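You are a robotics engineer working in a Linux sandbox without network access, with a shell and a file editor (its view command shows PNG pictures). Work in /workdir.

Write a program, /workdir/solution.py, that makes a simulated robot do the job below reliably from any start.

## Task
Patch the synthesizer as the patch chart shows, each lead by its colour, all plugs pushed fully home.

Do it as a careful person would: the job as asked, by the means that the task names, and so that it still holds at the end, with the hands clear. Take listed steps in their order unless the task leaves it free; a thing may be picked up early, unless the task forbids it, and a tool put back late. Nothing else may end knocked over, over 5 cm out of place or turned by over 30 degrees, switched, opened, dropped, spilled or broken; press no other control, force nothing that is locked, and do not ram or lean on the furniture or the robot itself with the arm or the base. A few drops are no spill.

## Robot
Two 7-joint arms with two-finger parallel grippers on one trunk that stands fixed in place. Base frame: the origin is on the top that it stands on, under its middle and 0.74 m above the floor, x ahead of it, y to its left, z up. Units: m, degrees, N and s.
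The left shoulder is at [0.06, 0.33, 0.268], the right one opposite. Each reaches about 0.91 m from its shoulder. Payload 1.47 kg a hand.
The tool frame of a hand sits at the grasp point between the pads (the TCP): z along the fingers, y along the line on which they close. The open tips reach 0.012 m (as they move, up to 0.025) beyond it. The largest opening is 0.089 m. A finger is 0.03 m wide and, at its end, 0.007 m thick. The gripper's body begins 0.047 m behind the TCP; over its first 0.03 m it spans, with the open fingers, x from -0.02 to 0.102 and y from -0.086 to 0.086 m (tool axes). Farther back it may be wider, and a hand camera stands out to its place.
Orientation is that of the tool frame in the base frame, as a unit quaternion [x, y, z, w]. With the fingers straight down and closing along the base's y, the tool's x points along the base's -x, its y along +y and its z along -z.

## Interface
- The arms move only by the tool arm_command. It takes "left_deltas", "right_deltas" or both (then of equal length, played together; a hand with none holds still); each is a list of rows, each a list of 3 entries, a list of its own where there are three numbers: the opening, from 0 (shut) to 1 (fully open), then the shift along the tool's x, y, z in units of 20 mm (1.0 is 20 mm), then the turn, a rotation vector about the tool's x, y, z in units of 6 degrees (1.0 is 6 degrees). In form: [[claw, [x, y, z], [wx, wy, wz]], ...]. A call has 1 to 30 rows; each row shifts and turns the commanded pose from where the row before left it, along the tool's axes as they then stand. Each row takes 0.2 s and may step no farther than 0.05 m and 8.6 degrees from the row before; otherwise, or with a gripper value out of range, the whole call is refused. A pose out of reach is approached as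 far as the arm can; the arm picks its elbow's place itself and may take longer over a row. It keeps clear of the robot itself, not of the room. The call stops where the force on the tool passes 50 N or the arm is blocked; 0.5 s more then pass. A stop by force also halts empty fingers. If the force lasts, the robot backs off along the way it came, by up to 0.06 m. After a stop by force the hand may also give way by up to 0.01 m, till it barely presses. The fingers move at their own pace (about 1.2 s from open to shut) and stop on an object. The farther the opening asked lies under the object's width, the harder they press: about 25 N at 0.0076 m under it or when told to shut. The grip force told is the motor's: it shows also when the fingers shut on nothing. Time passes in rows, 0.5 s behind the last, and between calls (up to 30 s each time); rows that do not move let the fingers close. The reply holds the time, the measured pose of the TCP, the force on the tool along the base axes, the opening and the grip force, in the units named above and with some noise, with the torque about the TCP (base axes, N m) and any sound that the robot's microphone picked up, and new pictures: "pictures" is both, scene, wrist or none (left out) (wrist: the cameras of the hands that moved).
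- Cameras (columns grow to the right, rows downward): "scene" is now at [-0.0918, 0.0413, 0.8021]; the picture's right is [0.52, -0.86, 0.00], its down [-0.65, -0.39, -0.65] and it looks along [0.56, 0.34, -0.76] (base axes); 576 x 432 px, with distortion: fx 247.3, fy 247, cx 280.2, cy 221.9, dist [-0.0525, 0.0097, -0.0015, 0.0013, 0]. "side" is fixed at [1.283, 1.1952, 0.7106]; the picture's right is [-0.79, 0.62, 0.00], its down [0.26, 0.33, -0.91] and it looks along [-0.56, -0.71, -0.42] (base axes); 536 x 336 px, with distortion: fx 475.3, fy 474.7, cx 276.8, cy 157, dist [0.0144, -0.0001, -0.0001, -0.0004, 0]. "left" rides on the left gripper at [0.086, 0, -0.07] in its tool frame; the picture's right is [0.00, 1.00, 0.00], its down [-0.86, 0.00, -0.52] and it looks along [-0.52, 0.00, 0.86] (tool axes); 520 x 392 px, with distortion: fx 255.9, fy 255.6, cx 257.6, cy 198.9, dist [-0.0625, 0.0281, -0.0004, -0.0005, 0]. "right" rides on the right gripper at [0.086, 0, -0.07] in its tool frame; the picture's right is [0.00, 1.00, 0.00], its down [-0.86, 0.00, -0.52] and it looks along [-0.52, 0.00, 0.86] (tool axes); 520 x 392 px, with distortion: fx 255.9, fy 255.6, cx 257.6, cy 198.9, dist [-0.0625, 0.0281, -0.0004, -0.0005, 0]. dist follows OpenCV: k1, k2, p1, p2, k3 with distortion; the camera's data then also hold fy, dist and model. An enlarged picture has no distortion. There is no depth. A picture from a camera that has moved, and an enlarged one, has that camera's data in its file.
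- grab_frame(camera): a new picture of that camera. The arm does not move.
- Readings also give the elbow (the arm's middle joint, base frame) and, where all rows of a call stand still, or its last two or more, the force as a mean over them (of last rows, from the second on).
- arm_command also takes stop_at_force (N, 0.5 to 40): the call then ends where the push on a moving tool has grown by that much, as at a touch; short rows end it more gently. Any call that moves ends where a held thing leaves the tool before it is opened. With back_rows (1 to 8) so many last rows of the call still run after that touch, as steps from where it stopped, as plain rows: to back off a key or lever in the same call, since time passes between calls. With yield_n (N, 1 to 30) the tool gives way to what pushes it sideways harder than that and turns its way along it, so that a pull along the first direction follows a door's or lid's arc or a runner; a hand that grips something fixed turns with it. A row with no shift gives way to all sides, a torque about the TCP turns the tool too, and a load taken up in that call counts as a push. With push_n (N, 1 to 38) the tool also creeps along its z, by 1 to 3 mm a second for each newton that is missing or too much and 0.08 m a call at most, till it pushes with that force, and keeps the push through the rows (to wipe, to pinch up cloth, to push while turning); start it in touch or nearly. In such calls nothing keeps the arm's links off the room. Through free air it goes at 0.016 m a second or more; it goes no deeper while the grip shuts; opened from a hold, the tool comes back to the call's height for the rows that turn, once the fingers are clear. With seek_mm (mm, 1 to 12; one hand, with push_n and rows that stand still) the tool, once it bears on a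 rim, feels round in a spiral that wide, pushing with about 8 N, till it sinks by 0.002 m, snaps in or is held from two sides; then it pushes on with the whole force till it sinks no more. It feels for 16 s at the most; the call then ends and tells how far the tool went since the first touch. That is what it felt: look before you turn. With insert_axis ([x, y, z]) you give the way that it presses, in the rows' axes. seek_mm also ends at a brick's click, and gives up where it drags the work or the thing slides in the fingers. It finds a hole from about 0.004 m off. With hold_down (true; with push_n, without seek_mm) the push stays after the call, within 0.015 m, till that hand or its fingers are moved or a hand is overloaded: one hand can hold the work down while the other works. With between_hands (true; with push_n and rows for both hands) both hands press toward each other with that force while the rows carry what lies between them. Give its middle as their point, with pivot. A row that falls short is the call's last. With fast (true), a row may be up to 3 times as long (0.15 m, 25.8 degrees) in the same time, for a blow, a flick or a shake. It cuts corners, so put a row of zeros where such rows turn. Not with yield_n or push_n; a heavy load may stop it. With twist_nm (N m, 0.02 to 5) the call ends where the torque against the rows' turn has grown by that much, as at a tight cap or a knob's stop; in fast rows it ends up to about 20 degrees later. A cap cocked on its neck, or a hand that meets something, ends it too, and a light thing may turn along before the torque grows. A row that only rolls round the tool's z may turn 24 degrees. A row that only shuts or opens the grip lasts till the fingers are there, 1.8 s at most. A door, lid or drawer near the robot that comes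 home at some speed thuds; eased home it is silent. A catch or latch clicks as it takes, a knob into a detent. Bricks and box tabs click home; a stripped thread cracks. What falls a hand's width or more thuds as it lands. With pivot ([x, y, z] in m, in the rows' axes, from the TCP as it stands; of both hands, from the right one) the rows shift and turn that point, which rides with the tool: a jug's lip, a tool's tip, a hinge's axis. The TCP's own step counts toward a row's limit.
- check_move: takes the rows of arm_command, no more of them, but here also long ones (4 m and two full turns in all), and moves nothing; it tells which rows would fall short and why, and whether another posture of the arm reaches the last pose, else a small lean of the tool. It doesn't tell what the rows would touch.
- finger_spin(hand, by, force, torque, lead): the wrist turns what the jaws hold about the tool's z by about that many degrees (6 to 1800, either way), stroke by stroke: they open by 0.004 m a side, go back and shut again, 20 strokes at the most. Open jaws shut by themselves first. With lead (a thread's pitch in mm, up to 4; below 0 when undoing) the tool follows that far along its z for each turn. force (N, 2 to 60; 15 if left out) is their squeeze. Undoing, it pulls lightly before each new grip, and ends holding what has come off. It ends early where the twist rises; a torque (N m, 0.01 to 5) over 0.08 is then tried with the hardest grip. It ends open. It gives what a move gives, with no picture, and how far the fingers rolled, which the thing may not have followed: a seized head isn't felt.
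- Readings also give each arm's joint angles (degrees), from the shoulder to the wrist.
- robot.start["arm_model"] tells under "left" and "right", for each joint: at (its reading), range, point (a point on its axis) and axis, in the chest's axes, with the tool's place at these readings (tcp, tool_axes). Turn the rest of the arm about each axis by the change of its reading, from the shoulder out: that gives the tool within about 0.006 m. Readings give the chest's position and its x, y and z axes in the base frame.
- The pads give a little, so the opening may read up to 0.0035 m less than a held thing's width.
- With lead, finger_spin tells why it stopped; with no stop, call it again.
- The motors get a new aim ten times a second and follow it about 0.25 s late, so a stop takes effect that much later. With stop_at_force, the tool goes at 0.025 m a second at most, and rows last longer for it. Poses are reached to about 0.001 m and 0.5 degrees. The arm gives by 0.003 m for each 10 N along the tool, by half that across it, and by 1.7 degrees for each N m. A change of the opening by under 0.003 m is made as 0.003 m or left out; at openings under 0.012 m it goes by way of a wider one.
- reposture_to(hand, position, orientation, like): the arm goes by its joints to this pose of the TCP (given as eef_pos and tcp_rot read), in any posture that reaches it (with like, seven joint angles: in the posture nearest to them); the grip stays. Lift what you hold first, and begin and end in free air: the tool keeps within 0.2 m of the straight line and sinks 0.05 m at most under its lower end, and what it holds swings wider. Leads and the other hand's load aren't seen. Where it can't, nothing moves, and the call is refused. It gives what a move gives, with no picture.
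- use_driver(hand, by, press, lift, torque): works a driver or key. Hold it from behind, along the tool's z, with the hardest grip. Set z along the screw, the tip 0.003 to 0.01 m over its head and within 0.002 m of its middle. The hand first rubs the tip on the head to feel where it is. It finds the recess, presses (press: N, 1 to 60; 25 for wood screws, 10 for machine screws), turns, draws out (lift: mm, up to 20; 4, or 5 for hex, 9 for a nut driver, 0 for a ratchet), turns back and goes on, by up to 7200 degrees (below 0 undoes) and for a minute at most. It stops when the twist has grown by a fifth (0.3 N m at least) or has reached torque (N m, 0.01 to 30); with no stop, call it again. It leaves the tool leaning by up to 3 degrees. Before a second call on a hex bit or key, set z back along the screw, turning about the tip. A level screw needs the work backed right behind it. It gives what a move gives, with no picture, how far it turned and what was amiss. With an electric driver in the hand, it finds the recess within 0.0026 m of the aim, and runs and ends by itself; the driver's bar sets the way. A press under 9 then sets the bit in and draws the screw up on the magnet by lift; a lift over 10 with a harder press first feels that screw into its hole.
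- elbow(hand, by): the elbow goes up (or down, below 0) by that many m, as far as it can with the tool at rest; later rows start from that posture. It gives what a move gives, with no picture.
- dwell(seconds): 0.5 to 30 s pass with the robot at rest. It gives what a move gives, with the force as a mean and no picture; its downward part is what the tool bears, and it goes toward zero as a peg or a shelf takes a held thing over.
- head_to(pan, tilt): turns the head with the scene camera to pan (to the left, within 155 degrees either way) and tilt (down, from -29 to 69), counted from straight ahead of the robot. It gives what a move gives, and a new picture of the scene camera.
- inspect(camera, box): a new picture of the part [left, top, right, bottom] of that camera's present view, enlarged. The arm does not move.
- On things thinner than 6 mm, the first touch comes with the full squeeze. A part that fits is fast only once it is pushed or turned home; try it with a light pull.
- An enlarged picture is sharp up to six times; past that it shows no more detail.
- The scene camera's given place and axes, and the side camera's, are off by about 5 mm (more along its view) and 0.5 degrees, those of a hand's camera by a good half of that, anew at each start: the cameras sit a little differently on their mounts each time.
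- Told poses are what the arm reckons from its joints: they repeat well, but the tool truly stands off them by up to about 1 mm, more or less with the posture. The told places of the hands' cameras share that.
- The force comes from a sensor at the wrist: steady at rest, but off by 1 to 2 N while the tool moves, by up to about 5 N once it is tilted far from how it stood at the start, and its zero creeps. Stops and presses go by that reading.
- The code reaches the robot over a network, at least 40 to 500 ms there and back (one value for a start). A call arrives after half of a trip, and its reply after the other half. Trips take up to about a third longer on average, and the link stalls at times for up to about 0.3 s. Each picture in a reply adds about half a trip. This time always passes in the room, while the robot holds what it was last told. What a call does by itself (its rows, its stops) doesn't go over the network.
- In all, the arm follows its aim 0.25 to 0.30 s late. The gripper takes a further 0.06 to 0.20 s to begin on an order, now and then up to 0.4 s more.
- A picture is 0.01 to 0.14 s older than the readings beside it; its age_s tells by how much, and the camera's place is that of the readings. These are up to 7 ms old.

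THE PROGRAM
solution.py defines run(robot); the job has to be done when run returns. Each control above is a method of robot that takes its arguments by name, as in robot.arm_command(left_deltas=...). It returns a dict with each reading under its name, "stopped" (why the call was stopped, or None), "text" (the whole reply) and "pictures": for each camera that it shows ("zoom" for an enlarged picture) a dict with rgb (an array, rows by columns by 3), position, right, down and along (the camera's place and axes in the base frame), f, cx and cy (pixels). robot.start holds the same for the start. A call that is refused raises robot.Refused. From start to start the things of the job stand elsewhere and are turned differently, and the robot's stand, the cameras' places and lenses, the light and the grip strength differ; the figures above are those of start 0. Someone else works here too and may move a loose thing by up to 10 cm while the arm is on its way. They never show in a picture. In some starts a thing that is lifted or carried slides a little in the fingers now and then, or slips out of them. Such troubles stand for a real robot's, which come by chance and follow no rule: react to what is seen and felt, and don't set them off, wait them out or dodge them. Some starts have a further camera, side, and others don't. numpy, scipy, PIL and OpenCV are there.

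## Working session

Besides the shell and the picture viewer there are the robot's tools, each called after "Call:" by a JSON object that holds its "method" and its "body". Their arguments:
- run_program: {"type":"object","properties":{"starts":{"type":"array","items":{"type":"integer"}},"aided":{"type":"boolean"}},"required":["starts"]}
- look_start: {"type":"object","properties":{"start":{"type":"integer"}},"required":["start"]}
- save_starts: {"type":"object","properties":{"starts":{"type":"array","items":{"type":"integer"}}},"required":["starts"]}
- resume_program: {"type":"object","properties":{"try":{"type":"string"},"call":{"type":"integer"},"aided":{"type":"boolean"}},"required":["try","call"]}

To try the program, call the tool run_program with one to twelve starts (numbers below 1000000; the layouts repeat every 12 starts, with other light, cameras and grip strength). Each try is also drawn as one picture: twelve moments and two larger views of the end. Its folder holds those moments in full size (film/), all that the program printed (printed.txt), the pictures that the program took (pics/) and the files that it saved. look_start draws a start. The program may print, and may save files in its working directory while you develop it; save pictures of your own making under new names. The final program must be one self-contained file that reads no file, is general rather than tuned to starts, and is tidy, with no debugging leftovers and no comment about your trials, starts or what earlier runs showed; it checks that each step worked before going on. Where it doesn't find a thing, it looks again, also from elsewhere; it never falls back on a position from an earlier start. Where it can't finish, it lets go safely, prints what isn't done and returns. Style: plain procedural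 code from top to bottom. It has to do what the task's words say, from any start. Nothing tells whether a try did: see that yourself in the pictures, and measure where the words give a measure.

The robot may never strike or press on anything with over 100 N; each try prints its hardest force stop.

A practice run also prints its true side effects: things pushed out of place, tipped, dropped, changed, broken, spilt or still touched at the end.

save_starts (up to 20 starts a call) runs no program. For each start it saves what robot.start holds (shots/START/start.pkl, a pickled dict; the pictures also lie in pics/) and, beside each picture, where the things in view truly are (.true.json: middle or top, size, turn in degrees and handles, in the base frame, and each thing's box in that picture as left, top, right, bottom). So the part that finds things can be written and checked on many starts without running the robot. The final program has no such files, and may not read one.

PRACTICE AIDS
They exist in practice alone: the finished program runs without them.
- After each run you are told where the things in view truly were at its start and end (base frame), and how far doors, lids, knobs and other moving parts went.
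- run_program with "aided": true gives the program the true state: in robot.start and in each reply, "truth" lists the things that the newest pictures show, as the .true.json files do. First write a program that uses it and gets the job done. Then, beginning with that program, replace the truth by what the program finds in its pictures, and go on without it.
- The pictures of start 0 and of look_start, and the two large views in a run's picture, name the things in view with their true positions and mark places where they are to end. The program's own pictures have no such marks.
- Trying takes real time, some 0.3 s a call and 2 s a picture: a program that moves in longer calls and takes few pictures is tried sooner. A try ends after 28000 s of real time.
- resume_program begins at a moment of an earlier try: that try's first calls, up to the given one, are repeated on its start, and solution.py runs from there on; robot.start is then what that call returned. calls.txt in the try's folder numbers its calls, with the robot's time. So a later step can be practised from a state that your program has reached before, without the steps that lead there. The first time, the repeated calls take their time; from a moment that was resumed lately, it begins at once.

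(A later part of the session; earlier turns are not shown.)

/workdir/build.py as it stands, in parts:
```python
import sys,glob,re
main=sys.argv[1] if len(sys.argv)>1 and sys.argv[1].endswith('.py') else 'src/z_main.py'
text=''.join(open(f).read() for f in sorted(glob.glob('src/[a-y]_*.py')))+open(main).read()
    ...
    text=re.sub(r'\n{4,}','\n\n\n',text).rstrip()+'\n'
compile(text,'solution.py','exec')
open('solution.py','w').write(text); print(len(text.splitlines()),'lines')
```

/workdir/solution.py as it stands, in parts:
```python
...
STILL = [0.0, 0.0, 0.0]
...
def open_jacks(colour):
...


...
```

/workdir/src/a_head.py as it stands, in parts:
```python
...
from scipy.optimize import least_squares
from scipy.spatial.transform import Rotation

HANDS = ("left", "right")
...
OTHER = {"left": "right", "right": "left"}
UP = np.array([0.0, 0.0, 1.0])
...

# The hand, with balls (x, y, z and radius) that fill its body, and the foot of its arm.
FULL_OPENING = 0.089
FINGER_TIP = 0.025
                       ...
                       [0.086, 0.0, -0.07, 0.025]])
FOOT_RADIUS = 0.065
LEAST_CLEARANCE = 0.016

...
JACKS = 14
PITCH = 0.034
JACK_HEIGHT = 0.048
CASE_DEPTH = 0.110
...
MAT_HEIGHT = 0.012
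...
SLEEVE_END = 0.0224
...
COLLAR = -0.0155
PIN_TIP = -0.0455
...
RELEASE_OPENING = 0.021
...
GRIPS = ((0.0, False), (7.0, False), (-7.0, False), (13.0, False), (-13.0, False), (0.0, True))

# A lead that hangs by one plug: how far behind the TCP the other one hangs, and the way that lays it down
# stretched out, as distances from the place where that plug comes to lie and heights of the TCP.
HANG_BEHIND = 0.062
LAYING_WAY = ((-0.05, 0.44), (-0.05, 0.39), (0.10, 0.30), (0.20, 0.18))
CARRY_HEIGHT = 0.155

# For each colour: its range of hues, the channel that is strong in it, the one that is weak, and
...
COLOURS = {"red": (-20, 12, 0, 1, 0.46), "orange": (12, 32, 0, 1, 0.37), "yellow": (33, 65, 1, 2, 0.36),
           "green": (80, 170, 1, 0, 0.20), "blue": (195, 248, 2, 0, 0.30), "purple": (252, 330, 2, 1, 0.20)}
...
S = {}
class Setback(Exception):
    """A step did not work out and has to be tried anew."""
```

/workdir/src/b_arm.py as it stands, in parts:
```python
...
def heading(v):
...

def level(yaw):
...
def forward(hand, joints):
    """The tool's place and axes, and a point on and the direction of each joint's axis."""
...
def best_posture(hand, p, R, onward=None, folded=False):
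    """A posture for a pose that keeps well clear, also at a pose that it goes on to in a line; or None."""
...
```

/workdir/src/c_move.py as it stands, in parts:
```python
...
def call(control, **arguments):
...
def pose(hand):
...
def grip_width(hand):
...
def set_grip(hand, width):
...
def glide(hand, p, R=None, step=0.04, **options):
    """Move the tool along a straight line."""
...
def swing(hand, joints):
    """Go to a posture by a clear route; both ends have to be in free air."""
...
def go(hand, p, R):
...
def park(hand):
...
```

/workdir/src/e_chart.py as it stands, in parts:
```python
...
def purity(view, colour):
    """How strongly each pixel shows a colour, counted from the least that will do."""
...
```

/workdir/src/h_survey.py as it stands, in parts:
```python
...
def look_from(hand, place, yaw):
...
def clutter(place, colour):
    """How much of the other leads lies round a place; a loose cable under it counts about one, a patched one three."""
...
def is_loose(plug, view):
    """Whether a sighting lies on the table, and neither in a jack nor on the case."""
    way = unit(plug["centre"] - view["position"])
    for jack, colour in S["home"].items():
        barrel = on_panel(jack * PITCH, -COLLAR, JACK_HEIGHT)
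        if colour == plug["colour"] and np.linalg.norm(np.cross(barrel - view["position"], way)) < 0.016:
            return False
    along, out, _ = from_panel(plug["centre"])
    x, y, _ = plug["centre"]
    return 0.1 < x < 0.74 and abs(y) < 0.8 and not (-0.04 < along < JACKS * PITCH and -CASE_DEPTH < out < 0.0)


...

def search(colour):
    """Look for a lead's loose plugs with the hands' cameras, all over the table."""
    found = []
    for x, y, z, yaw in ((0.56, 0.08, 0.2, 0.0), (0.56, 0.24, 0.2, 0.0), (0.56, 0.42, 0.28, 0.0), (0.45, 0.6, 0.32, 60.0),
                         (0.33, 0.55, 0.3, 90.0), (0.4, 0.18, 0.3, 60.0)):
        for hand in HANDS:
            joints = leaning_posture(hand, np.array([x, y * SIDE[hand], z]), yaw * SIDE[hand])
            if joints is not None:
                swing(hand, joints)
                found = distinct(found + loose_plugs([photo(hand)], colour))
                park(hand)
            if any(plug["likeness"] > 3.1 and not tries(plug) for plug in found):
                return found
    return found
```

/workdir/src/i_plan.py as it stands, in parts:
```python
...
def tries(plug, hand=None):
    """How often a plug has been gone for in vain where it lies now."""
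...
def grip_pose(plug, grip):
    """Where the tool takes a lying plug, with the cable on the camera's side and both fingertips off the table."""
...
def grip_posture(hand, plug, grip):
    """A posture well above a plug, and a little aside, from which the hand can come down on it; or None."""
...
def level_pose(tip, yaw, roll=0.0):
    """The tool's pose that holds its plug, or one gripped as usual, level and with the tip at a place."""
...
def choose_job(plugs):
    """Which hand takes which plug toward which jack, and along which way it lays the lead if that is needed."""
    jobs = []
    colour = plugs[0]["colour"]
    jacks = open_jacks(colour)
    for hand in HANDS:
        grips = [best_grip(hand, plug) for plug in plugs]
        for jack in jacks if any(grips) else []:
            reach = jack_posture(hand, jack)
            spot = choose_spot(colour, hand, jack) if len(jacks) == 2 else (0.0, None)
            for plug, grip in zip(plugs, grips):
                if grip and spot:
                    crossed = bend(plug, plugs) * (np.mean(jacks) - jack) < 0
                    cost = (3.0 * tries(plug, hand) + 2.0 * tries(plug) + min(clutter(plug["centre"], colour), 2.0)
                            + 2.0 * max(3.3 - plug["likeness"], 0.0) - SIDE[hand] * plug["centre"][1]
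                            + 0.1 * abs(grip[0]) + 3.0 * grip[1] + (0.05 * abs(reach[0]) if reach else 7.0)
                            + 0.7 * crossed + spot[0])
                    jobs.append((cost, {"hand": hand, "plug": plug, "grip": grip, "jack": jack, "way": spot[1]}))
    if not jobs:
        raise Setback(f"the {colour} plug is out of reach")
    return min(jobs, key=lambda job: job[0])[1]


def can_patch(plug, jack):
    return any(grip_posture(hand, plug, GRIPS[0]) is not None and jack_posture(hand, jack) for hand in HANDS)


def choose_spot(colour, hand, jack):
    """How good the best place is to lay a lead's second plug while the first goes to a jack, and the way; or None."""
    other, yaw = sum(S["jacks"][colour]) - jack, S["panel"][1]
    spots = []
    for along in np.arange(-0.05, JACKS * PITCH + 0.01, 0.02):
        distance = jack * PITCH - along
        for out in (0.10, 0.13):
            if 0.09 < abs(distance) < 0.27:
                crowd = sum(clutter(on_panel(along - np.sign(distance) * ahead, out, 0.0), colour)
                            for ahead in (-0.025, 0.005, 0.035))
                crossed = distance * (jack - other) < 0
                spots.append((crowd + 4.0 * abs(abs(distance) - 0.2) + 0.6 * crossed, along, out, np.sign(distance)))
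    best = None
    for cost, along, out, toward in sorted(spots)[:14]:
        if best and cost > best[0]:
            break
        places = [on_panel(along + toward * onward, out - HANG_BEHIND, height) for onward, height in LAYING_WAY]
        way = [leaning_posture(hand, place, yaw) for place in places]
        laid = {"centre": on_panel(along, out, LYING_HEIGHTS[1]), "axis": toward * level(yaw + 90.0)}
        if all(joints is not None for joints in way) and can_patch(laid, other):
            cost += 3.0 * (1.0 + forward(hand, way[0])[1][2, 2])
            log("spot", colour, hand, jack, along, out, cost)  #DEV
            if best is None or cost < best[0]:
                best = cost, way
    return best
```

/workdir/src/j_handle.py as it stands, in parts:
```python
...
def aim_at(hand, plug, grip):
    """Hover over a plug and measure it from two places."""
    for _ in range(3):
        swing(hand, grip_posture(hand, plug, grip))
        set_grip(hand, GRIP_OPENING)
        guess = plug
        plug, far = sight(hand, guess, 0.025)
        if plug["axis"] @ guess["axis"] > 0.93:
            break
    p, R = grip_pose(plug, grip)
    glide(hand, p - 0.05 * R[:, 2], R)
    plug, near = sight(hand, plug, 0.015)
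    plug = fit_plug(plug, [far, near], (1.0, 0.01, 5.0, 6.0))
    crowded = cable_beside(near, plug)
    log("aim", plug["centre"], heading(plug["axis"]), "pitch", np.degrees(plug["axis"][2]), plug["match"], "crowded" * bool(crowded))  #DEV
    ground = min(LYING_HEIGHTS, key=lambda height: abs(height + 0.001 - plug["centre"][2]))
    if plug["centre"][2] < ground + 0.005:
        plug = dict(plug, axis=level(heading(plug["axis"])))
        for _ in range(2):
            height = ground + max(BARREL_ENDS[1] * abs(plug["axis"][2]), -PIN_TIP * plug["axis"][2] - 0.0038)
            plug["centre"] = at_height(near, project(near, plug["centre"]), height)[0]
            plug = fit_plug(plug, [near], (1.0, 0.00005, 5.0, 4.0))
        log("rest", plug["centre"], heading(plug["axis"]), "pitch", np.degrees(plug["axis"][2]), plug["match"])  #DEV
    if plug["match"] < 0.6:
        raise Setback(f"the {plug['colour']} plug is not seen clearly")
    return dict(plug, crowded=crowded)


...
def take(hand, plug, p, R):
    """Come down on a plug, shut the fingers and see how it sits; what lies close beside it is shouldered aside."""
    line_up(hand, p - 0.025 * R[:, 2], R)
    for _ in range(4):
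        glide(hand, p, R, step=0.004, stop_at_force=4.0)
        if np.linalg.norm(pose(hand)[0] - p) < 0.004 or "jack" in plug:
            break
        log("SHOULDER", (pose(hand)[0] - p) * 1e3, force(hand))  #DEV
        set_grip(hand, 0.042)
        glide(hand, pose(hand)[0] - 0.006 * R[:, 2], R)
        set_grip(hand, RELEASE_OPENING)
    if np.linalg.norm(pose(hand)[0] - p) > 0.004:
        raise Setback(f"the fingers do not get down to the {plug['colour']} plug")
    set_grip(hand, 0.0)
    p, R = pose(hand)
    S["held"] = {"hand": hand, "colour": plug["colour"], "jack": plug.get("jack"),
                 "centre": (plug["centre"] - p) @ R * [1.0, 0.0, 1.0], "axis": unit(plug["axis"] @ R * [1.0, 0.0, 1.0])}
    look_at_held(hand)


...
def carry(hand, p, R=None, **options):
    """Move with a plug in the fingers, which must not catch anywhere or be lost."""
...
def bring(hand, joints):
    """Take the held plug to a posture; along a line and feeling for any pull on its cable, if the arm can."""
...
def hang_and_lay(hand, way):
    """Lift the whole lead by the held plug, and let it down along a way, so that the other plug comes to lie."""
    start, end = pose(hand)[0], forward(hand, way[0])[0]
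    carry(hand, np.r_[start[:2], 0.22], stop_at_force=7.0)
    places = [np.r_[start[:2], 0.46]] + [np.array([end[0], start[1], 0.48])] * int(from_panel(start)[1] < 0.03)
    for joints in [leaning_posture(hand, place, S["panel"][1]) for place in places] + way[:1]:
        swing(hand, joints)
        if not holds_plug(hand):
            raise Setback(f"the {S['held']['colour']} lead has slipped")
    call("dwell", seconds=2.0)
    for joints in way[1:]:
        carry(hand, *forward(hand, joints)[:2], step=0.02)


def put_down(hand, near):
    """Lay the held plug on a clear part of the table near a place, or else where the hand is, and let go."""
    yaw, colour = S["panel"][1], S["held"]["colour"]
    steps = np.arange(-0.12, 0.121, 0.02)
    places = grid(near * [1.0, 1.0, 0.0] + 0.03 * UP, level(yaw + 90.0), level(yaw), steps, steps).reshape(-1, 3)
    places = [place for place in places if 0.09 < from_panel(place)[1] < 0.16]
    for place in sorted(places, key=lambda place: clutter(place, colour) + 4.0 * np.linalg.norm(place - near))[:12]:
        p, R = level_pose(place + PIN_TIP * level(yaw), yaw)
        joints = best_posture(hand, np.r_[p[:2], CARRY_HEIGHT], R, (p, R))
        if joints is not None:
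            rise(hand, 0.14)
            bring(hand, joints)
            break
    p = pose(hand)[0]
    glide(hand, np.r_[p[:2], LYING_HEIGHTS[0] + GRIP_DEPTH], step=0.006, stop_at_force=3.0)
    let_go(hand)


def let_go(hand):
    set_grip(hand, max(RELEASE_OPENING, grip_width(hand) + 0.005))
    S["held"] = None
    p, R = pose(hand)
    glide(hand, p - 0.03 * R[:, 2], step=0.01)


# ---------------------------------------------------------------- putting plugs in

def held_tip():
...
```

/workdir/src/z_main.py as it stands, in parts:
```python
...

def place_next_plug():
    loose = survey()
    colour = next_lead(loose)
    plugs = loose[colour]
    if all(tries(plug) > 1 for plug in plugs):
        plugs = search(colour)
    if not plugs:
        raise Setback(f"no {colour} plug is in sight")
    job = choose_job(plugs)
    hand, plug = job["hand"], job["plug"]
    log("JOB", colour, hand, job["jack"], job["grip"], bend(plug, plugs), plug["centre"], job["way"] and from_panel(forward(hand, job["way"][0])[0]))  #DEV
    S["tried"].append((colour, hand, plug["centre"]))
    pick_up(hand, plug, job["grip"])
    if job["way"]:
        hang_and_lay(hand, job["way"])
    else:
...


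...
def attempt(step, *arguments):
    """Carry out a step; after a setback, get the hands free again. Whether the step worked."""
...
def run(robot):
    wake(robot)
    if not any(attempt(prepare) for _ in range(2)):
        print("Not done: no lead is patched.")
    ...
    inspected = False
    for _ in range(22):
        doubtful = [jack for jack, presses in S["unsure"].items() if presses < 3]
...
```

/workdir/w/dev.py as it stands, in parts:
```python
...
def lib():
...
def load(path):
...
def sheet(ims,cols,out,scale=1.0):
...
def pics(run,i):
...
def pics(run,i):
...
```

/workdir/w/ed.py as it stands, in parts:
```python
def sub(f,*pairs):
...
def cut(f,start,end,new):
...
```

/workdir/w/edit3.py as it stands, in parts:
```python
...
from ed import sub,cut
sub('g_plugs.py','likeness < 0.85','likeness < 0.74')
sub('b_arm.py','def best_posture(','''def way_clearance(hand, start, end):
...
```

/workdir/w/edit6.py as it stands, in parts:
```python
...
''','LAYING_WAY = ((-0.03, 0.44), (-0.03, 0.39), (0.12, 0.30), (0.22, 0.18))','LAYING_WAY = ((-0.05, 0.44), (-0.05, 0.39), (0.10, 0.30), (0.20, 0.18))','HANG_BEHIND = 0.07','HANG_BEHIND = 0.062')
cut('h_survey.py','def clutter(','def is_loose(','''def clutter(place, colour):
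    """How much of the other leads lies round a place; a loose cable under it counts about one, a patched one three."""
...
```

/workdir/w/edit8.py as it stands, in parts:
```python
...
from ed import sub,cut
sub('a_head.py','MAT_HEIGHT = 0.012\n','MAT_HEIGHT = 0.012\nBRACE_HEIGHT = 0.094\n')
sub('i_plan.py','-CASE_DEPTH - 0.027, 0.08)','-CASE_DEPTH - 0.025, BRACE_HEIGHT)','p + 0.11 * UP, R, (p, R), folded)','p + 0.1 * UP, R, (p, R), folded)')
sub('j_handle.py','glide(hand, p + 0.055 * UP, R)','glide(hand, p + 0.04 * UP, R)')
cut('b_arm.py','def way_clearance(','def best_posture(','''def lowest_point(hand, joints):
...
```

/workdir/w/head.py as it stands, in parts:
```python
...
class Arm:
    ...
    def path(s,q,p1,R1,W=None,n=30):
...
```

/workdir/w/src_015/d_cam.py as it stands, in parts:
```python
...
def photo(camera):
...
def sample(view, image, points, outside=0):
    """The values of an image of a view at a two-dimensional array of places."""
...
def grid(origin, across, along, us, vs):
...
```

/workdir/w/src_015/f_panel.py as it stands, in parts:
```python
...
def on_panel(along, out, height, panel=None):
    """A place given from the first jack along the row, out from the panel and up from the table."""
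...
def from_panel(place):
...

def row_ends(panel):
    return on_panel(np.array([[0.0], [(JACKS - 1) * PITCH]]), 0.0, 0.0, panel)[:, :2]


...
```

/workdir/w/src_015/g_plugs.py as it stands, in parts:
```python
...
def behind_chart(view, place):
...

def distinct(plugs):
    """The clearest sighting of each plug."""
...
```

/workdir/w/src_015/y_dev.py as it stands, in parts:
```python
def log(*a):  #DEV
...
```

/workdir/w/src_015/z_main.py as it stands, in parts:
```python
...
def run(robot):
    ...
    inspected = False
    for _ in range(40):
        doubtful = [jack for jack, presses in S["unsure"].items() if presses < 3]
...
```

```bash
cd /workdir && cat w/ed.py && python3 - <<'E'
import sys
sys.path.insert(0,'w')
from ed import sub,cut
sub('a_head.py','from scipy.spatial.transform import Rotation\n','from scipy.sparse.csgraph import dijkstra\nfrom scipy.spatial.distance import cdist\nfrom scipy.spatial.transform import Rotation\n')
sub('a_head.py','''# The hand, with balls (x, y, z and radius) that fill its body, and the foot of its arm.''',
 '''# The hand, with balls (x, y, z and radius) that fill its body and the corners of its underside, and the arm's foot.''')
sub('a_head.py','FOOT_RADIUS = 0.065\n','HAND_CORNERS = np.array([[x, y * side, -0.06] for x, y in ((0.11, 0.025), (0.025, 0.046), (-0.025, 0.046))\n                         for side in (1.0, -1.0)])\nFOOT_RADIUS = 0.065\n')
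cut('a_head.py','# A lead that hangs by one plug','CARRY_HEIGHT','''# A lead that hangs by one plug: how far behind the TCP the other one hangs, and the way that lays it down
# stretched out, as distances from the place where that plug comes to lie, heights of the TCP and lengths of
# the steps. It touches down slowly, so that the mat brakes its swing.
HANG_BEHIND = 0.062
LAYING_WAY = ((-0.035, 0.44, 0.02), (-0.035, 0.388, 0.02), (-0.025, 0.362, 0.001), (0.10, 0.30, 0.02), (0.20, 0.18, 0.02))
''')
sub('i_plan.py','for onward, height in LAYING_WAY','for onward, height, _ in LAYING_WAY')
sub('j_handle.py','''    call("dwell", seconds=2.0)
    for joints in way[1:]:
        carry(hand, *forward(hand, joints)[:2], step=0.02)
''','''    for joints, (_, _, step) in zip(way[1:], LAYING_WAY[1:]):
        carry(hand, *forward(hand, joints)[:2], step=step)
''')
sub('f_panel.py','def row_ends(panel):','''def over_case(places):
    along, out, _ = from_panel(places).T
    return (-0.04 < along) & (along < JACKS * PITCH + 0.006) & (-CASE_DEPTH < out) & (out < 0.0)


def row_ends(panel):''')
sub('h_survey.py','''    along, out, _ = from_panel(plug["centre"])
    x, y, _ = plug["centre"]
    return 0.1 < x < 0.74 and abs(y) < 0.8 and not (-0.04 < along < JACKS * PITCH and -CASE_DEPTH < out < 0.0)
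''','''    x, y, _ = plug["centre"]
    return 0.1 < x < 0.74 and abs(y) < 0.8 and not over_case(plug["centre"])
''')
sub('i_plan.py','''    p, R = grip_pose(plug, grip)
    outward =''','''    p, R = grip_pose(plug, grip)
    if over_case(p + HAND_CORNERS @ R.T).any():
        return None
    outward =''')
sub('i_plan.py','''and along which way it lays the lead if that is needed."""''','''and along which way it lays the lead if need be; or None."""''')
sub('i_plan.py','''    if not jobs:
        raise Setback(f"the {colour} plug is out of reach")
    return min(jobs, key=lambda job: job[0])[1]
''','''    return min(jobs, key=lambda job: job[0])[1] if jobs else None
''')
sub('i_plan.py','def can_patch(plug, jack):','''def tethers(colour):
    """Where a lead's cable leaves those of its plugs that are in their jacks."""
    return [on_panel(jack * PITCH, SLEEVE_END - COLLAR, JACK_HEIGHT) for jack in S["jacks"][colour] if jack in S["home"]]


def clear_places(colour, near):
    """Places on the mat that a lead's loose plug can reach; those that are clear and near a place come first."""
    places = [on_panel(along, out, 0.03) for along in np.arange(-0.05, 0.5, 0.02) for out in (0.12, 0.14)]
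    places = [place for place in places if all(np.linalg.norm(place - end) < 0.21 for end in tethers(colour))]
    return sorted(places, key=lambda place: clutter(place, colour) + 4.0 * np.linalg.norm(place - near))


def can_patch(plug, jack):''')
cut('j_handle.py','def put_down(hand, near):','def let_go','''def put_down(hand, near):
    """Lay the held plug on a clear part of the mat near a place, or else where the hand is, and let go."""
    yaw = S["panel"][1]
    for place in clear_places(S["held"]["colour"], near)[:12]:
        p, R = level_pose(place + PIN_TIP * level(yaw), yaw)
        joints = best_posture(hand, np.r_[p[:2], CARRY_HEIGHT], R, (p, R))
        if joints is not None and np.linalg.norm((place - near)[:2]) < 0.2:
            carry(hand, np.r_[pose(hand)[0][:2], max(pose(hand)[0][2], 0.14)], stop_at_force=6.0)
            bring(hand, joints)
            break
    touch_down(hand)
    let_go(hand)


def touch_down(hand):
    glide(hand, np.r_[pose(hand)[0][:2], FINGER_TIP], step=0.005, stop_at_force=3.0)


''')
sub('j_handle.py','''    glide(hand, p - 0.05 * R[:, 2], R)
    plug, near''','''    if glide(hand, p - 0.05 * R[:, 2], R, stop_at_force=6.0)["stopped"]:
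        raise Setback(f"something is in the way above the {plug['colour']} plug")
    plug, near''')
sub('j_handle.py','for _ in range(4):\n        glide(hand, p, R, step=0.004','for _ in range(3):\n        glide(hand, p, R, step=0.004')
sub('j_handle.py','''# ---------------------------------------------------------------- putting plugs in
''','''def tow(colour, near):
    """Take a lead by its cable, close to a plug that cannot be gripped or seen, and move that end to a clear place."""
    hand, spot, grip = choose_cable_grip(colour, near)
    S["tried"].append((colour, hand, spot["centre"]))
    swing(hand, grip_posture(hand, spot, grip))
    set_grip(hand, RELEASE_OPENING)
    for height in (0.1, 0.07):
        p, R = grip_pose(spot, grip)
        glide(hand, p + height * UP, R, stop_at_force=6.0)
        spots = [other for other in cable_spots(photo(hand), colour, spot["centre"], 0.07)
                 if abs(other["axis"] @ spot["axis"]) > 0.85]
        found = min(spots, key=lambda other: np.linalg.norm(other["centre"] - spot["centre"]), default=spot)
        log("TOW", colour, hand, from_panel(spot["centre"]), heading(spot["axis"]), (found["centre"] - spot["centre"]) * 1e3, len(spots))  #DEV
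        if np.linalg.norm(found["centre"] - spot["centre"]) < 0.02:
            spot = dict(found, axis=found["axis"] * np.sign(found["axis"] @ spot["axis"]))
    p, R = grip_pose(spot, grip)
    glide(hand, p + 0.06 * UP, R, stop_at_force=6.0)
    touch_down(hand)
    S["held"] = {"hand": hand, "colour": colour, "jack": None}
    set_grip(hand, 0.0)
    plug = spot["centre"] - spot["beyond"] * spot["axis"]
    shift = (clear_places(colour, plug)[0] - plug) * [1.0, 1.0, 0.0]
    goal = p + shift * min(1.0, 0.14 / np.linalg.norm(shift))
    log("TOWING", from_panel(plug), from_panel(goal), grip_width(hand))  #DEV
    for share, height in ((0.2, 0.11), (1.0, 0.11), (1.0, 0.05)):
        glide(hand, np.r_[(p + share * (goal - p))[:2], height], stop_at_force=3.0)
    let_go(hand)


# ---------------------------------------------------------------- putting plugs in
''')
sub('g_plugs.py','def distinct(plugs):','''def coloured_places(view, colour, middle, reach):
    """The places on the mat or table round a middle where a view shows a colour."""
    steps = np.arange(-reach, reach, 0.002)
    places = grid(np.r_[middle[:2], MAT_HEIGHT + 0.004], level(90.0), level(0.0), steps, steps)
    places = places[sample(view, purity(view, colour), places, -1) > 0]
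    return places[[not (behind_chart(view, place) or over_case(place)) for place in places]]


def cable_spots(view, colour, middle, reach):
    """Where a view shows a lead's cable with room for the fingertips beside it, and its direction there."""
    own = coloured_places(view, colour, middle, reach)
    every = np.vstack([coloured_places(view, name, middle, reach) for name in COLOURS])
    spots = []
    for place in own[::2]:
        near = own[np.linalg.norm(own - place, axis=1) < 0.014]
        if len(near) > 12:
            axes = np.linalg.svd(near - near.mean(axis=0), full_matrices=False)[2]
            along, across = np.abs((every - near.mean(axis=0)) @ axes[:2].T).T
            if not np.any((along < 0.016) & (0.0058 < across) & (across < 0.018)):
                spots.append({"colour": colour, "centre": near.mean(axis=0), "axis": axes[0]})
    return spots


def distinct(plugs):''')
open('src/i_plan.py','a').write('''def choose_cable_grip(colour, near):
    """A hand, a spot on a lead's cable as near its loose end as may be, with the axis led away from it, and a grip."""
    hand = "left" if near[1] > 0.0 else "right"
    view = look_from(hand, np.r_[near[:2], 0.2] + 0.02 * level(S["panel"][1]), S["panel"][1])
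    park(hand)
    own = coloured_places(view, colour, near, 0.25)[::2]
    if len(own):
        gaps = cdist(own, own)
        start = np.linalg.norm(own - (tethers(colour) + [near])[0], axis=1).argmin()
        lengths = dijkstra((gaps + 3.0 * np.maximum(gaps - 0.006, 0.0)) * (gaps < 0.03), indices=start)
        lengths[np.isinf(lengths)] = 0.0
        spots = [(lengths[cdist([spot["centre"]], own).argmin()], spot) for spot in cable_spots(view, colour, near, 0.25)]
        for length, spot in sorted(spots, key=lambda entry: 0.1 * tries(entry[1]) - entry[0])[:120:3]:
            around = np.linalg.norm(own - spot["centre"], axis=1) < 0.014
            onward = np.sign((own[around] - spot["centre"]) @ spot["axis"] @ (lengths[around] - length))
            spot = dict(spot, axis=-(onward or 1.0) * spot["axis"], beyond=0.045)
            for user in (hand, OTHER[hand]):
                for way in (1.0, -1.0):
                    turned = dict(spot, axis=way * spot["axis"], beyond=way * spot["beyond"])
                    if length > 0.05 and grip_posture(user, turned, GRIPS[0]) is not None:
                        log("cable", length, lengths.max())  #DEV
                        return user, turned, GRIPS[0]
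    raise Setback(f"the {colour} lead offers no grip")


''')
cut('z_main.py','    if all(tries(plug) > 1 for plug in plugs):','    hand, plug = job','''    if all(tries(plug) > 1 for plug in plugs):
        plugs = distinct(search(colour) + plugs)
    plugs = sorted(plugs, key=tries)
    job = choose_job(plugs) if plugs and tries(plugs[0]) < 2 else None
    if job is None:
        return tow(colour, whereabouts(colour, plugs))
''')
sub('h_survey.py','def search(colour):','''def whereabouts(colour, plugs):
    """A place near a lead's loose end."""
    if plugs:
        return plugs[0]["centre"]
    if len(S["clutter"][colour]) < 20:
        raise Setback(f"the {colour} lead is not in sight")
    return np.median(S["clutter"][colour], axis=0)


def search(colour):''')
E
python3 build.py
```

```text
def sub(f,*pairs):
    f='/workdir/src/'+f
    s=open(f).read()
    for a,b in zip(pairs[::2],pairs[1::2]):
        assert s.count(a)==1,(f,a,s.count(a))
        s=s.replace(a,b)
    open(f,'w').write(s)
def cut(f,start,end,new):
    f='/workdir/src/'+f
    s=open(f).read(); a=s.index(start); b=s.index(end,a+1) if end else len(s)
    open(f,'w').write(s[:a]+new+s[b:])
1678 lines
```

```bash
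cd /workdir && python3 - <<'E'
import sys
sys.path.insert(0,'w')
from ed import sub,cut
open('src/y_dev.py','a').write('''def keep_state():  #DEV
    import pickle  #DEV
    pickle.dump({k: v for k, v in S.items() if k not in ("robot", "now")}, open("state_%d.pkl" % S["calls"], "wb"))  #DEV
    log("STATE", S["calls"])  #DEV
''')
sub('z_main.py','''def place_next_plug():
''','''def place_next_plug():
    keep_state()  #DEV
''','range(22)','range(40)')
sub('z_main.py','''    if not any(attempt(prepare) for _ in range(2)):''','''    if "RESUME" in globals():  #DEV
        S.update(RESUME)  #DEV
    elif not any(attempt(prepare) for _ in range(2)):  #DEV
        return  #DEV
    if "panel" not in S and not any(attempt(prepare) for _ in range(2)):''')
E
cat > w/inj.py <<'E'
# appended to a dev build: made-up slips and tows, to practise the recovery
_chance = np.random.default_rng(SEED)
_call, _pick_up, _choose_job = call, pick_up, choose_job


def call(control, **arguments):
    held = S.get("held")
    if held and "centre" in held and held["jack"] is None and S.get("fuse") is not None and control in ("arm_command", "reposture_to"):
        S["fuse"] -= 1
        if S["fuse"] < 0:
            S["fuse"] = None
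            hand = held["hand"]
            log("INJECT slip", from_panel(pose(hand)[0]))
            _call("arm_command", **{hand + "_deltas": [[0.019 / 0.089, STILL, STILL]]})
            _call("arm_command", **{hand + "_deltas": [[0.0, STILL, STILL]]})
            if control == "arm_command":
                return dict(S["now"], stopped="the held thing left the tool")
    return _call(control, **arguments)


def pick_up(hand, plug, grip):
    S["fuse"] = None
    _pick_up(hand, plug, grip)
    if _chance.uniform() < P_SLIP:
        S["fuse"] = int(_chance.integers(1, 12 if len(open_jacks(plug["colour"])) == 2 else 6))


def choose_job(plugs):
    if len(open_jacks(plugs[0]["colour"])) == 1 and _chance.uniform() < P_TOW:
        log("INJECT tow")
        return None
    return _choose_job(plugs)
E
cat > w/mk.py <<'E'
"""python3 w/mk.py [inj SEED P_SLIP P_TOW] [resume RUN START CALL] [loops N]"""
import sys,subprocess,base64
a=sys.argv[1:]; subprocess.run(['python3','build.py']); s=open('solution.py').read()
if 'inj' in a:
    i=a.index('inj'); s+='\nSEED, P_SLIP, P_TOW = %s, %s, %s\n'%tuple(a[i+1:i+4])+open('w/inj.py').read()
if 'resume' in a:
    i=a.index('resume'); b=base64.b64encode(open(f'runs/{int(a[i+1]):03d}_start{a[i+2]}/state_{a[i+3]}.pkl','rb').read())
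    s+='\nimport pickle, base64\nRESUME = pickle.loads(base64.b64decode(%r))\n'%b
if 'loops' in a: s=s.replace('for _ in range(40):','for _ in range(%s):'%a[a.index('loops')+1])
compile(s,'s','exec'); open('solution.py','w').write(s)
E
cat > w/t46.py <<'E'
import sys; sys.path.insert(0,'w')
from dev import *
import time
g=lib(); S=g['S']; start(g,115); g['log']=lambda *a:None
S['panel']=(np.array([0.4423,-0.2347,0]),-0.15); S['chart']=(np.array([0.17,-0.22,0.267]),np.array([0,0.42,0]),np.array([0.135,0,-0.267]))
P=pics(21,115); ims=[]
for n in (199,207,209):
    v=load(P[n]); im=v['rgb'].copy(); t=time.time()
    for c in g['COLOURS']:
        for s in g['cable_spots'](v,c,np.array([0.58,-0.15,0]),0.25):
            px=g['project'](v,s['centre']); cv2.circle(im,tuple(int(x) for x in px),1,(255,255,255),-1)
    print(time.time()-t); ims.append(im)
sheet(ims,3,'w/a.png',0.95)
E
grep -nE "grab_frame (left|right)" runs/021_start115/log.txt | sed -n '/^22[1-7]/p' | cut -c1-80; python3 w/t46.py
```

```text
2212:1220.4    #1082 grab_frame left pic 209
2217:1224.7    #1085 grab_frame right pic 210
2222:1230.2    #1088 grab_frame left pic 211
2227:1235.4    #1091 grab_frame right pic 212
2232:1239.2    #1094 grab_frame left pic 213
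2237:1243.0    #1097 grab_frame right pic 214
2242:1246.9    #1100 grab_frame left pic 215
2247:1250.0    #1103 grab_frame right pic 216
2253:1255.1    #1107 grab_frame left pic 217
2260:1262.1    #1112 grab_frame right pic 218
2267:1269.9    #1117 grab_frame left pic 219
2274:1277.6    #1122 grab_frame right pic 220
0.33591651916503906
0.21862101554870605
0.8813421726226807
```

```bash
cd /workdir && sed -i 's/for n in (199,207,209)/for n in (209,210,212)/' w/t46.py && python3 w/t46.py
```

```text
0.931901216506958
0.8620913028717041
0.775273323059082
```

View /workdir/w/a.png

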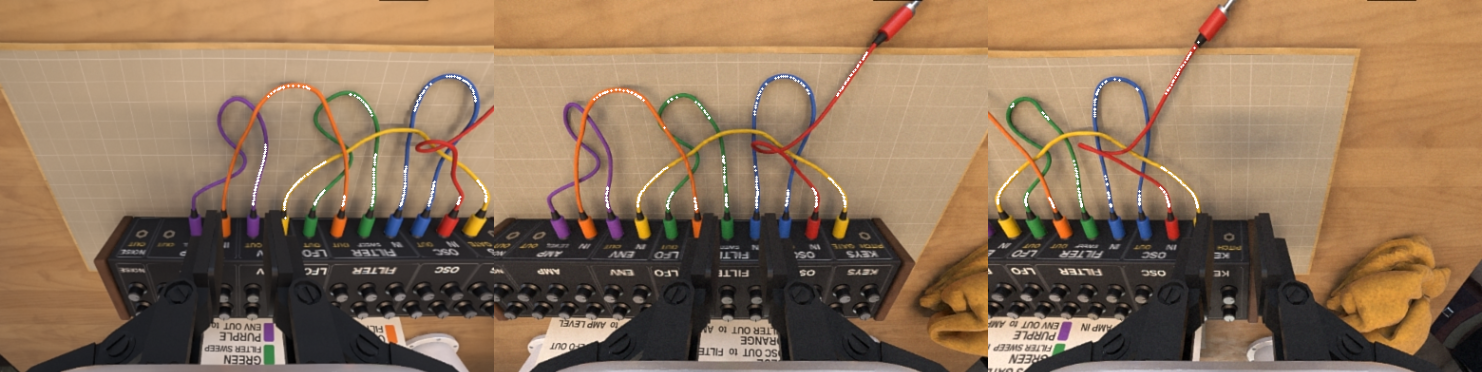

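```bash
cd /workdir && python3 w/mk.py inj 'int(1e4*np.random.rand())' 0.4 0.2 loops 34
```

```text
1687 lines
```

Call:
{"method": "run_program", "body": {"starts": [115,109,128,132], "aided": true}}

```text
start 115: the program crashed; ended at 614 s after 497 calls; force stops 0; side effects: synth blue lead b is still touched; synth blue lead is still touched; picture: runs/023_start115/film.png
truly, at the start (base frame, m): red patch lead middle [0.416, 0.591, 0.005]; red patch plug middle [0.433, 0.479, 0.007], turned -180.0 degrees; red patch plug middle [0.399, 0.481, 0.007], turned 177.0 degrees; yellow patch lead middle [0.609, -0.14, 0.015]; yellow patch plug middle [0.627, -0.251, 0.019], turned -8.0 degrees; yellow patch plug middle [0.591, -0.251, 0.019], turned -169.0 degrees; blue patch lead middle [0.611, 0.18, 0.015]; blue patch plug middle [0.628, 0.069, 0.019], turned -15.0 degrees; blue patch plug middle [0.592, 0.069, 0.019], turned -147.0 degrees; green patch lead middle [0.536, 0.18, 0.015]; green patch plug middle [0.553, 0.069, 0.019], turned -14.0 degrees; green patch plug middle [0.517, 0.069, 0.019], turned -161.0 degrees; orange patch lead middle [0.369, 0.511, 0.003]; orange patch plug middle [0.349, 0.401, 0.007], turned -32.0 degrees; orange patch plug middle [0.314, 0.412, 0.007], turned -61.0 degrees; purple patch lead middle [0.534, -0.14, 0.015]
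truly, at the end (base frame, m): red patch lead middle [0.416, 0.591, 0.005]; red patch plug middle [0.433, 0.479, 0.007], turned -180.0 degrees; red patch plug middle [0.399, 0.481, 0.007], turned 177.0 degrees; yellow patch lead middle [0.61, -0.14, 0.015]; yellow patch plug middle [0.627, -0.251, 0.019], turned -54.0 degrees; yellow patch plug middle [0.591, -0.251, 0.019], turned -164.0 degrees; blue patch lead middle [0.54, -0.009, 0.039]; blue patch plug middle [0.446, -0.133, 0.048], turned 89.0 degrees; blue patch plug middle [0.615, 0.159, 0.019], turned -24.0 degrees; green patch lead middle [0.556, -0.034, 0.032]; green patch plug middle [0.447, -0.065, 0.048], turned -94.0 degrees; green patch plug middle [0.447, 0.003, 0.048], turned -91.0 degrees; orange patch lead middle [0.369, 0.511, 0.003]; orange patch plug middle [0.349, 0.401, 0.007], turned -32.0 degrees; orange patch plug middle [0.314, 0.412, 0.007], turned -61.0 degrees; purple patch lead middle [0.541, -0.14, 0.015]
Traceback (most recent call last):
  File "solution.py", line 1677, in run
    attempt(place_next_plug)
    ~~~~~~~^^^^^^^^^^^^^^^^^
  File "solution.py", line 1648, in attempt
    step(*arguments)
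    ~~~~^^^^^^^^^^^^
  File "solution.py", line 1607, in place_next_plug
    return tow(colour, whereabouts(colour, plugs))
  File "solution.py", line 1385, in tow
    plug = spot["centre"] - spot["beyond"] * spot["axis"]
                            ~~~~^^^^^^^^^^
KeyError: 'beyond'

start 109: the program ran to its end; ended at 2482 s after 1771 calls; force stops 0; side effects: none; picture: runs/023_start109/film.png
truly, at the start (base frame, m): red patch lead middle [0.369, 0.52, 0.003]; red patch plug middle [0.444, 0.437, 0.007], turned 4.0 degrees; red patch plug middle [0.414, 0.417, 0.007], turned -138.0 degrees; yellow patch lead middle [0.613, -0.108, 0.015]; yellow patch plug middle [0.64, -0.217, 0.019], turned -4.0 degrees; yellow patch plug middle [0.604, -0.22, 0.019], turned -164.0 degrees; blue patch lead middle [0.588, 0.212, 0.015]; blue patch plug middle [0.615, 0.102, 0.019], turned -11.0 degrees; blue patch plug middle [0.579, 0.099, 0.019], turned -142.0 degrees; green patch lead middle [0.513, 0.206, 0.015]; green patch plug middle [0.54, 0.096, 0.019], turned -9.0 degrees; green patch plug middle [0.504, 0.093, 0.019], turned -157.0 degrees; orange patch lead middle [0.188, 0.472, 0.003]; orange patch plug middle [0.236, 0.371, 0.007], turned 8.0 degrees; orange patch plug middle [0.202, 0.361, 0.007], turned -152.0 degrees; purple patch lead middle [0.538, -0.114, 0.015]
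truly, at the end (base frame, m): red patch lead middle [0.369, 0.52, 0.003]; red patch plug middle [0.444, 0.437, 0.007], turned 4.0 degrees; red patch plug middle [0.414, 0.417, 0.007], turned -138.0 degrees; yellow patch lead middle [0.564, -0.046, 0.019]; yellow patch plug middle [0.621, -0.152, 0.019], turned -149.0 degrees; yellow patch plug middle [0.568, -0.153, 0.021], turned 173.0 degrees; blue patch lead middle [0.533, -0.045, 0.034]; blue patch plug middle [0.452, -0.114, 0.048], turned 31.0 degrees; blue patch plug middle [0.473, -0.118, 0.019], turned -41.0 degrees; green patch lead middle [0.589, 0.044, 0.015]; green patch plug middle [0.475, -0.047, 0.019], turned -65.0 degrees; green patch plug middle [0.518, 0.17, 0.019], turned 49.0 degrees; orange patch lead middle [0.188, 0.472, 0.003]; orange patch plug middle [0.236, 0.371, 0.007], turned 8.0 degrees; orange patch plug middle [0.202, 0.361, 0.007], turned -152.0 degrees; purple patch lead middle [0.54, -0.116, 0.015]
Not done: no red plug is in jack 1; no red plug is in jack 3; no orange plug is in jack 7; no orange plug is in jack 11; no yellow plug is in jack 2; no yellow plug is in jack 9; no green plug is in jack 6; no green plug is in jack 8; no blue plug is in jack 5; no purple plug is in jack 10; no purple plug is in jack 12.

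start 128: the program crashed; ended at 274 s after 225 calls; force stops 0; side effects: synth green lead is still touched; picture: runs/023_start128/film.png
truly, at the start (base frame, m): red patch lead middle [0.465, 0.664, 0.003]; red patch plug middle [0.444, 0.554, 0.007], turned -49.0 degrees; red patch plug middle [0.411, 0.566, 0.007], turned 169.0 degrees; yellow patch lead middle [0.593, 0.001, 0.015]; yellow patch plug middle [0.612, -0.109, 0.019], turned -8.0 degrees; yellow patch plug middle [0.576, -0.11, 0.019], turned -168.0 degrees; blue patch lead middle [0.593, 0.322, 0.015]; blue patch plug middle [0.611, 0.211, 0.019], turned -15.0 degrees; blue patch plug middle [0.575, 0.21, 0.019], turned -146.0 degrees; green patch lead middle [0.518, 0.321, 0.015]; green patch plug middle [0.536, 0.21, 0.019], turned -14.0 degrees; green patch plug middle [0.5, 0.21, 0.019], turned -161.0 degrees; orange patch lead middle [0.283, 0.603, 0.003]; orange patch plug middle [0.278, 0.491, 0.007], turned -21.0 degrees; orange patch plug middle [0.243, 0.498, 0.007], turned -180.0 degrees; purple patch lead middle [0.518, 0.001, 0.015]
truly, at the end (base frame, m): red patch lead middle [0.465, 0.664, 0.003]; red patch plug middle [0.444, 0.554, 0.007], turned -49.0 degrees; red patch plug middle [0.411, 0.566, 0.007], turned 169.0 degrees; yellow patch lead middle [0.593, 0.001, 0.015]; yellow patch plug middle [0.612, -0.109, 0.019], turned -9.0 degrees; yellow patch plug middle [0.576, -0.11, 0.019], turned -170.0 degrees; blue patch lead middle [0.595, 0.319, 0.015]; blue patch plug middle [0.612, 0.21, 0.019], turned -120.0 degrees; blue patch plug middle [0.595, 0.207, 0.019], turned -159.0 degrees; green patch lead middle [0.558, 0.125, 0.034];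 green patch plug middle [0.433, 0.075, 0.048], turned -88.0 degrees; green patch plug middle [0.529, 0.257, 0.019], turned -159.0 degrees; orange patch lead middle [0.283, 0.603, 0.003]; purple patch lead middle [0.518, 0.001, 0.015]; purple patch plug middle [0.537, -0.11, 0.019], turned -9.0 degrees; purple patch plug middle [0.501, -0.11, 0.019], turned -170.0 degrees
Traceback (most recent call last):
  File "solution.py", line 1677, in run
    attempt(place_next_plug)
    ~~~~~~~^^^^^^^^^^^^^^^^^
  File "solution.py", line 1648, in attempt
    step(*arguments)
    ~~~~^^^^^^^^^^^^
  File "solution.py", line 1607, in place_next_plug
    return tow(colour, whereabouts(colour, plugs))
  File "solution.py", line 1385, in tow
    plug = spot["centre"] - spot["beyond"] * spot["axis"]
                            ~~~~^^^^^^^^^^
KeyError: 'beyond'

start 132: the program crashed; ended at 203 s after 136 calls; force stops 0; side effects: synth green lead b is still touched; synth green lead is still touched; picture: runs/023_start132/film.png
truly, at the start (base frame, m): red patch lead middle [0.441, 0.655, 0.003]; red patch plug middle [0.497, 0.558, 0.007], turned -8.0 degrees; red patch plug middle [0.464, 0.545, 0.007], turned -150.0 degrees; yellow patch lead middle [0.617, -0.027, 0.015]; yellow patch plug middle [0.638, -0.137, 0.019], turned -7.0 degrees; yellow patch plug middle [0.602, -0.138, 0.019], turned -167.0 degrees; blue patch lead middle [0.612, 0.293, 0.015]; blue patch plug middle [0.632, 0.183, 0.019], turned -14.0 degrees; blue patch plug middle [0.596, 0.182, 0.019], turned -145.0 degrees; green patch lead middle [0.536, 0.292, 0.015]; green patch plug middle [0.557, 0.181, 0.019], turned -13.0 degrees; green patch plug middle [0.521, 0.18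, 0.019], turned -160.0 degrees; orange patch lead middle [0.2, 0.58, 0.003]; orange patch plug middle [0.239, 0.475, 0.007], turned 2.0 degrees; orange patch plug middle [0.204, 0.468, 0.007], turned -157.0 degrees; purple patch lead middle [0.542, -0.028, 0.015]
truly, at the end (base frame, m): red patch lead middle [0.441, 0.655, 0.003]; red patch plug middle [0.497, 0.558, 0.007], turned -8.0 degrees; red patch plug middle [0.464, 0.545, 0.007], turned -150.0 degrees; yellow patch lead middle [0.617, -0.027, 0.015]; yellow patch plug middle [0.638, -0.137, 0.019], turned -5.0 degrees; yellow patch plug middle [0.602, -0.138, 0.019], turned -150.0 degrees; blue patch lead middle [0.612, 0.293, 0.015]; blue patch plug middle [0.632, 0.183, 0.019], turned -67.0 degrees; blue patch plug middle [0.596, 0.182, 0.019], turned -18.0 degrees; green patch lead middle [0.58, 0.096, 0.026]; green patch plug middle [0.455, 0.044, 0.048], turned -90.0 degrees; green patch plug middle [0.545, 0.243, 0.019], turned -157.0 degrees; orange patch lead middle [0.2, 0.58, 0.003]; orange patch plug middle [0.239, 0.475, 0.007], turned 2.0 degrees; orange patch plug middle [0.204, 0.468, 0.007], turned -157.0 degrees; purple patch lead middle [0.542, -0.028, 0.015]
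Traceback (most recent call last):
  File "solution.py", line 1677, in run
    attempt(place_next_plug)
    ~~~~~~~^^^^^^^^^^^^^^^^^
  File "solution.py", line 1648, in attempt
    step(*arguments)
    ~~~~^^^^^^^^^^^^
  File "solution.py", line 1607, in place_next_plug
    return tow(colour, whereabouts(colour, plugs))
  File "solution.py", line 1385, in tow
    plug = spot["centre"] - spot["beyond"] * spot["axis"]
                            ~~~~^^^^^^^^^^
KeyError: 'beyond'
```

```bash
cd /workdir && grep -E "JOB|SETBACK|INJECT|PUSHED|TOW|cable|STATE" runs/023_start109/log.txt | grep -v "#" | cut -c1-170 | awk '/STATE/{s=$3; next}{print (s?"["s"] ":"") $0; s=""}' | head -110
```

```text
[29]   38.5 JOB green left 5 (0.0, False) 1.0 [0.5413, 0.1106, 0.013] [0.4049, 0.0379, 0.4398]
  87.2 INJECT slip [0.1692, 0.0639, 0.1551]
  89.8 SETBACK the green lead has caught or slipped
[65]   94.3 JOB blue left 3 (0.0, False) 1.0 [0.6164, 0.1166, 0.013] [0.305, 0.038, 0.44]
 188.0 PUSHED True 0.7096 14.8027
[152]  204.8 JOB blue left 4 (0.0, False) 0.0 [0.5513, 0.0614, 0.013] None
 233.4 INJECT slip [0.1345, 0.0629, 0.1551]
 236.0 SETBACK the blue lead has caught or slipped
[182]  271.8 INJECT tow
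 277.0 cable 0.2521 0.2586
 287.1 TOW blue right [0.1473, 0.1298, 0.016] -160.868 [-35.2, -53.4, 0.0] 3
 289.2 TOW blue right [0.1473, 0.1298, 0.016] -160.868 [-34.8, -54.6, 0.0] 3
 295.7 TOWING [0.1587, 0.1734, 0.016] [0.2372, 0.0712, 0.036] 0.0035
[225]  328.1 cable 0.215 0.216
 334.9 TOW blue right [0.2114, 0.1074, 0.016] 22.5366 [0.0, 0.0, 0.0] 0
 336.9 TOW blue right [0.2114, 0.1074, 0.016] 22.5366 [-2.9444, -22.1111, 0.0] 1
 342.7 TOWING [0.2254, 0.1502, 0.016] [0.2377, 0.0825, 0.036] 0.0
[255]  365.7 JOB blue right 4 (13.0, False) 0.0 [0.48, -0.108, 0.013] None
 370.4 SETBACK a place is out of the right arm's reach
[272]  446.9 cable 0.123 0.1872
 456.6 TOW blue right [0.1531, 0.1461, 0.016] -127.4918 [-54.3125, -38.25, 0.0] 12
 458.8 TOW blue right [0.1531, 0.1461, 0.016] -127.4918 [-54.25, -37.5625, 0.0] 12
 465.0 TOWING [0.1866, 0.1762, 0.016] [0.2124, 0.0863, 0.036] 0.0029
[341]  555.5 INJECT tow
 560.0 SETBACK the blue lead offers no grip
[398]  631.4 SETBACK the blue lead offers no grip
[451]  705.1 INJECT tow
 710.4 SETBACK the blue lead offers no grip
[504]  784.8 SETBACK the blue lead offers no grip
[557]  859.4 JOB blue right 4 (0.0, False) -1.0 [0.512, -0.0303, 0.013] None
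 862.6 SETBACK the blue plug is not where it was seen
[612]  938.7 SETBACK the blue lead offers no grip
[665] 1009.5 SETBACK the blue lead offers no grip
[718] 1080.3 INJECT tow
1085.7 SETBACK the blue lead offers no grip
[771] 1125.7 INJECT tow
1131.2 SETBACK the blue lead offers no grip
[804] 1207.0 SETBACK the blue lead offers no grip
[857] 1280.6 SETBACK the blue lead offers no grip
[910] 1355.3 SETBACK the blue lead offers no grip
[963] 1426.1 JOB blue left 4 (0.0, False) -1.0 [0.5136, -0.0308, 0.013] None
1431.1 SETBACK the blue plug is not where it was seen
[1018] 1506.3 INJECT tow
1510.8 SETBACK the blue lead offers no grip
[1071] 1585.3 SETBACK the blue lead offers no grip
[1124] 1655.9 JOB blue right 4 (0.0, False) -1.0 [0.5124, -0.0276, 0.013] None
1660.3 SETBACK the blue plug is not where it was seen
[1179] 1733.2 JOB blue left 4 (13.0, False) -1.0 [0.4802, -0.0988, 0.013] None
1739.9 SETBACK a place is out of the left arm's reach
[1237] 1819.3 SETBACK the blue lead offers no grip
[1290] 1893.1 SETBACK the blue lead offers no grip
[1343] 1967.4 SETBACK the blue lead offers no grip
[1396] 2042.1 SETBACK the blue lead offers no grip
[1449] 2114.0 SETBACK the blue lead offers no grip
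[1502] 2182.3 INJECT tow
2186.0 SETBACK the blue lead offers no grip
[1555] 2261.7 SETBACK the blue lead offers no grip
[1608] 2330.4 JOB blue right 4 (13.0, False) -1.0 [0.4804, -0.0994, 0.013] None
2333.0 SETBACK a place is out of the right arm's reach
[1664] 2409.0 SETBACK the blue lead offers no grip
[1717] 2482.1 SETBACK the blue lead offers no grip
```

```bash
cd /workdir && awk '$1>=94 && $1<=95 || $1>=236 && $1<=372' runs/023_start109/log.txt | grep -E "grab|inspect|loose (blue|green)|TOW" | cut -c1-120 | head -60
```

```text
  94.3    #66 grab_frame scene pic 19
  94.3    #67 inspect scene pic 20
  94.3    #68 inspect scene pic 21
  94.3    #69 inspect scene pic 22
  94.3    #70 grab_frame left pic 23
  94.3    #71 grab_frame right pic 24
  94.3 loose green [(0.374, 0.105, -72, 3.5)]
  94.3 loose blue [(0.319, 0.149, 89, 3.5), (0.319, 0.185, 89, 3.5)]
 240.8    #183 grab_frame scene pic 47
 240.8    #184 inspect scene pic 48
 240.8    #185 inspect scene pic 49
 240.8    #186 inspect scene pic 50
 240.8    #187 grab_frame left pic 51
 240.8    #188 grab_frame right pic 52
 240.8 loose green [(0.374, 0.102, -49, 3.5)]
 240.8 loose blue []
 246.4    #190 grab_frame left pic 53
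 251.9    #193 grab_frame right pic 54
 256.0    #196 grab_frame left pic 55
 259.7    #199 grab_frame right pic 56
 263.8    #202 grab_frame left pic 57
 268.3    #205 grab_frame right pic 58
 274.3    #208 grab_frame right pic 59
 287.1    #215 grab_frame right pic 60
 287.1 TOW blue right [0.1473, 0.1298, 0.016] -160.868 [-35.2, -53.4, 0.0] 3
 289.2    #217 grab_frame right pic 61
 289.2 TOW blue right [0.1473, 0.1298, 0.016] -160.868 [-34.8, -54.6, 0.0] 3
 295.7 TOWING [0.1587, 0.1734, 0.016] [0.2372, 0.0712, 0.036] 0.0035
 317.0    #230 grab_frame scene pic 62
 317.0    #231 inspect scene pic 63
 317.0    #232 inspect scene pic 64
 317.0    #233 inspect scene pic 65
 317.0    #234 grab_frame left pic 66
 317.0    #235 grab_frame right pic 67
 317.0 loose green [(0.374, 0.102, -49, 3.5)]
 317.0 loose blue []
 321.4    #237 grab_frame left pic 68
 326.4    #240 grab_frame right pic 69
 334.9    #245 grab_frame right pic 70
 334.9 TOW blue right [0.2114, 0.1074, 0.016] 22.5366 [0.0, 0.0, 0.0] 0
 336.9    #247 grab_frame right pic 71
 336.9 TOW blue right [0.2114, 0.1074, 0.016] 22.5366 [-2.9444, -22.1111, 0.0] 1
 342.7 TOWING [0.2254, 0.1502, 0.016] [0.2377, 0.0825, 0.036] 0.0
 357.2    #258 grab_frame scene pic 72
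 357.2    #259 inspect scene pic 73
 357.2    #260 inspect scene pic 74
 357.2    #261 inspect scene pic 75
 357.2    #262 grab_frame left pic 76
 357.2    #263 grab_frame right pic 77
 357.2 loose green [(0.374, 0.101, -49, 3.5)]
 357.2 loose blue []
 362.5    #265 grab_frame left pic 78
 370.4    #269 grab_frame right pic 79
 370.4    #270 inspect right pic 80
```

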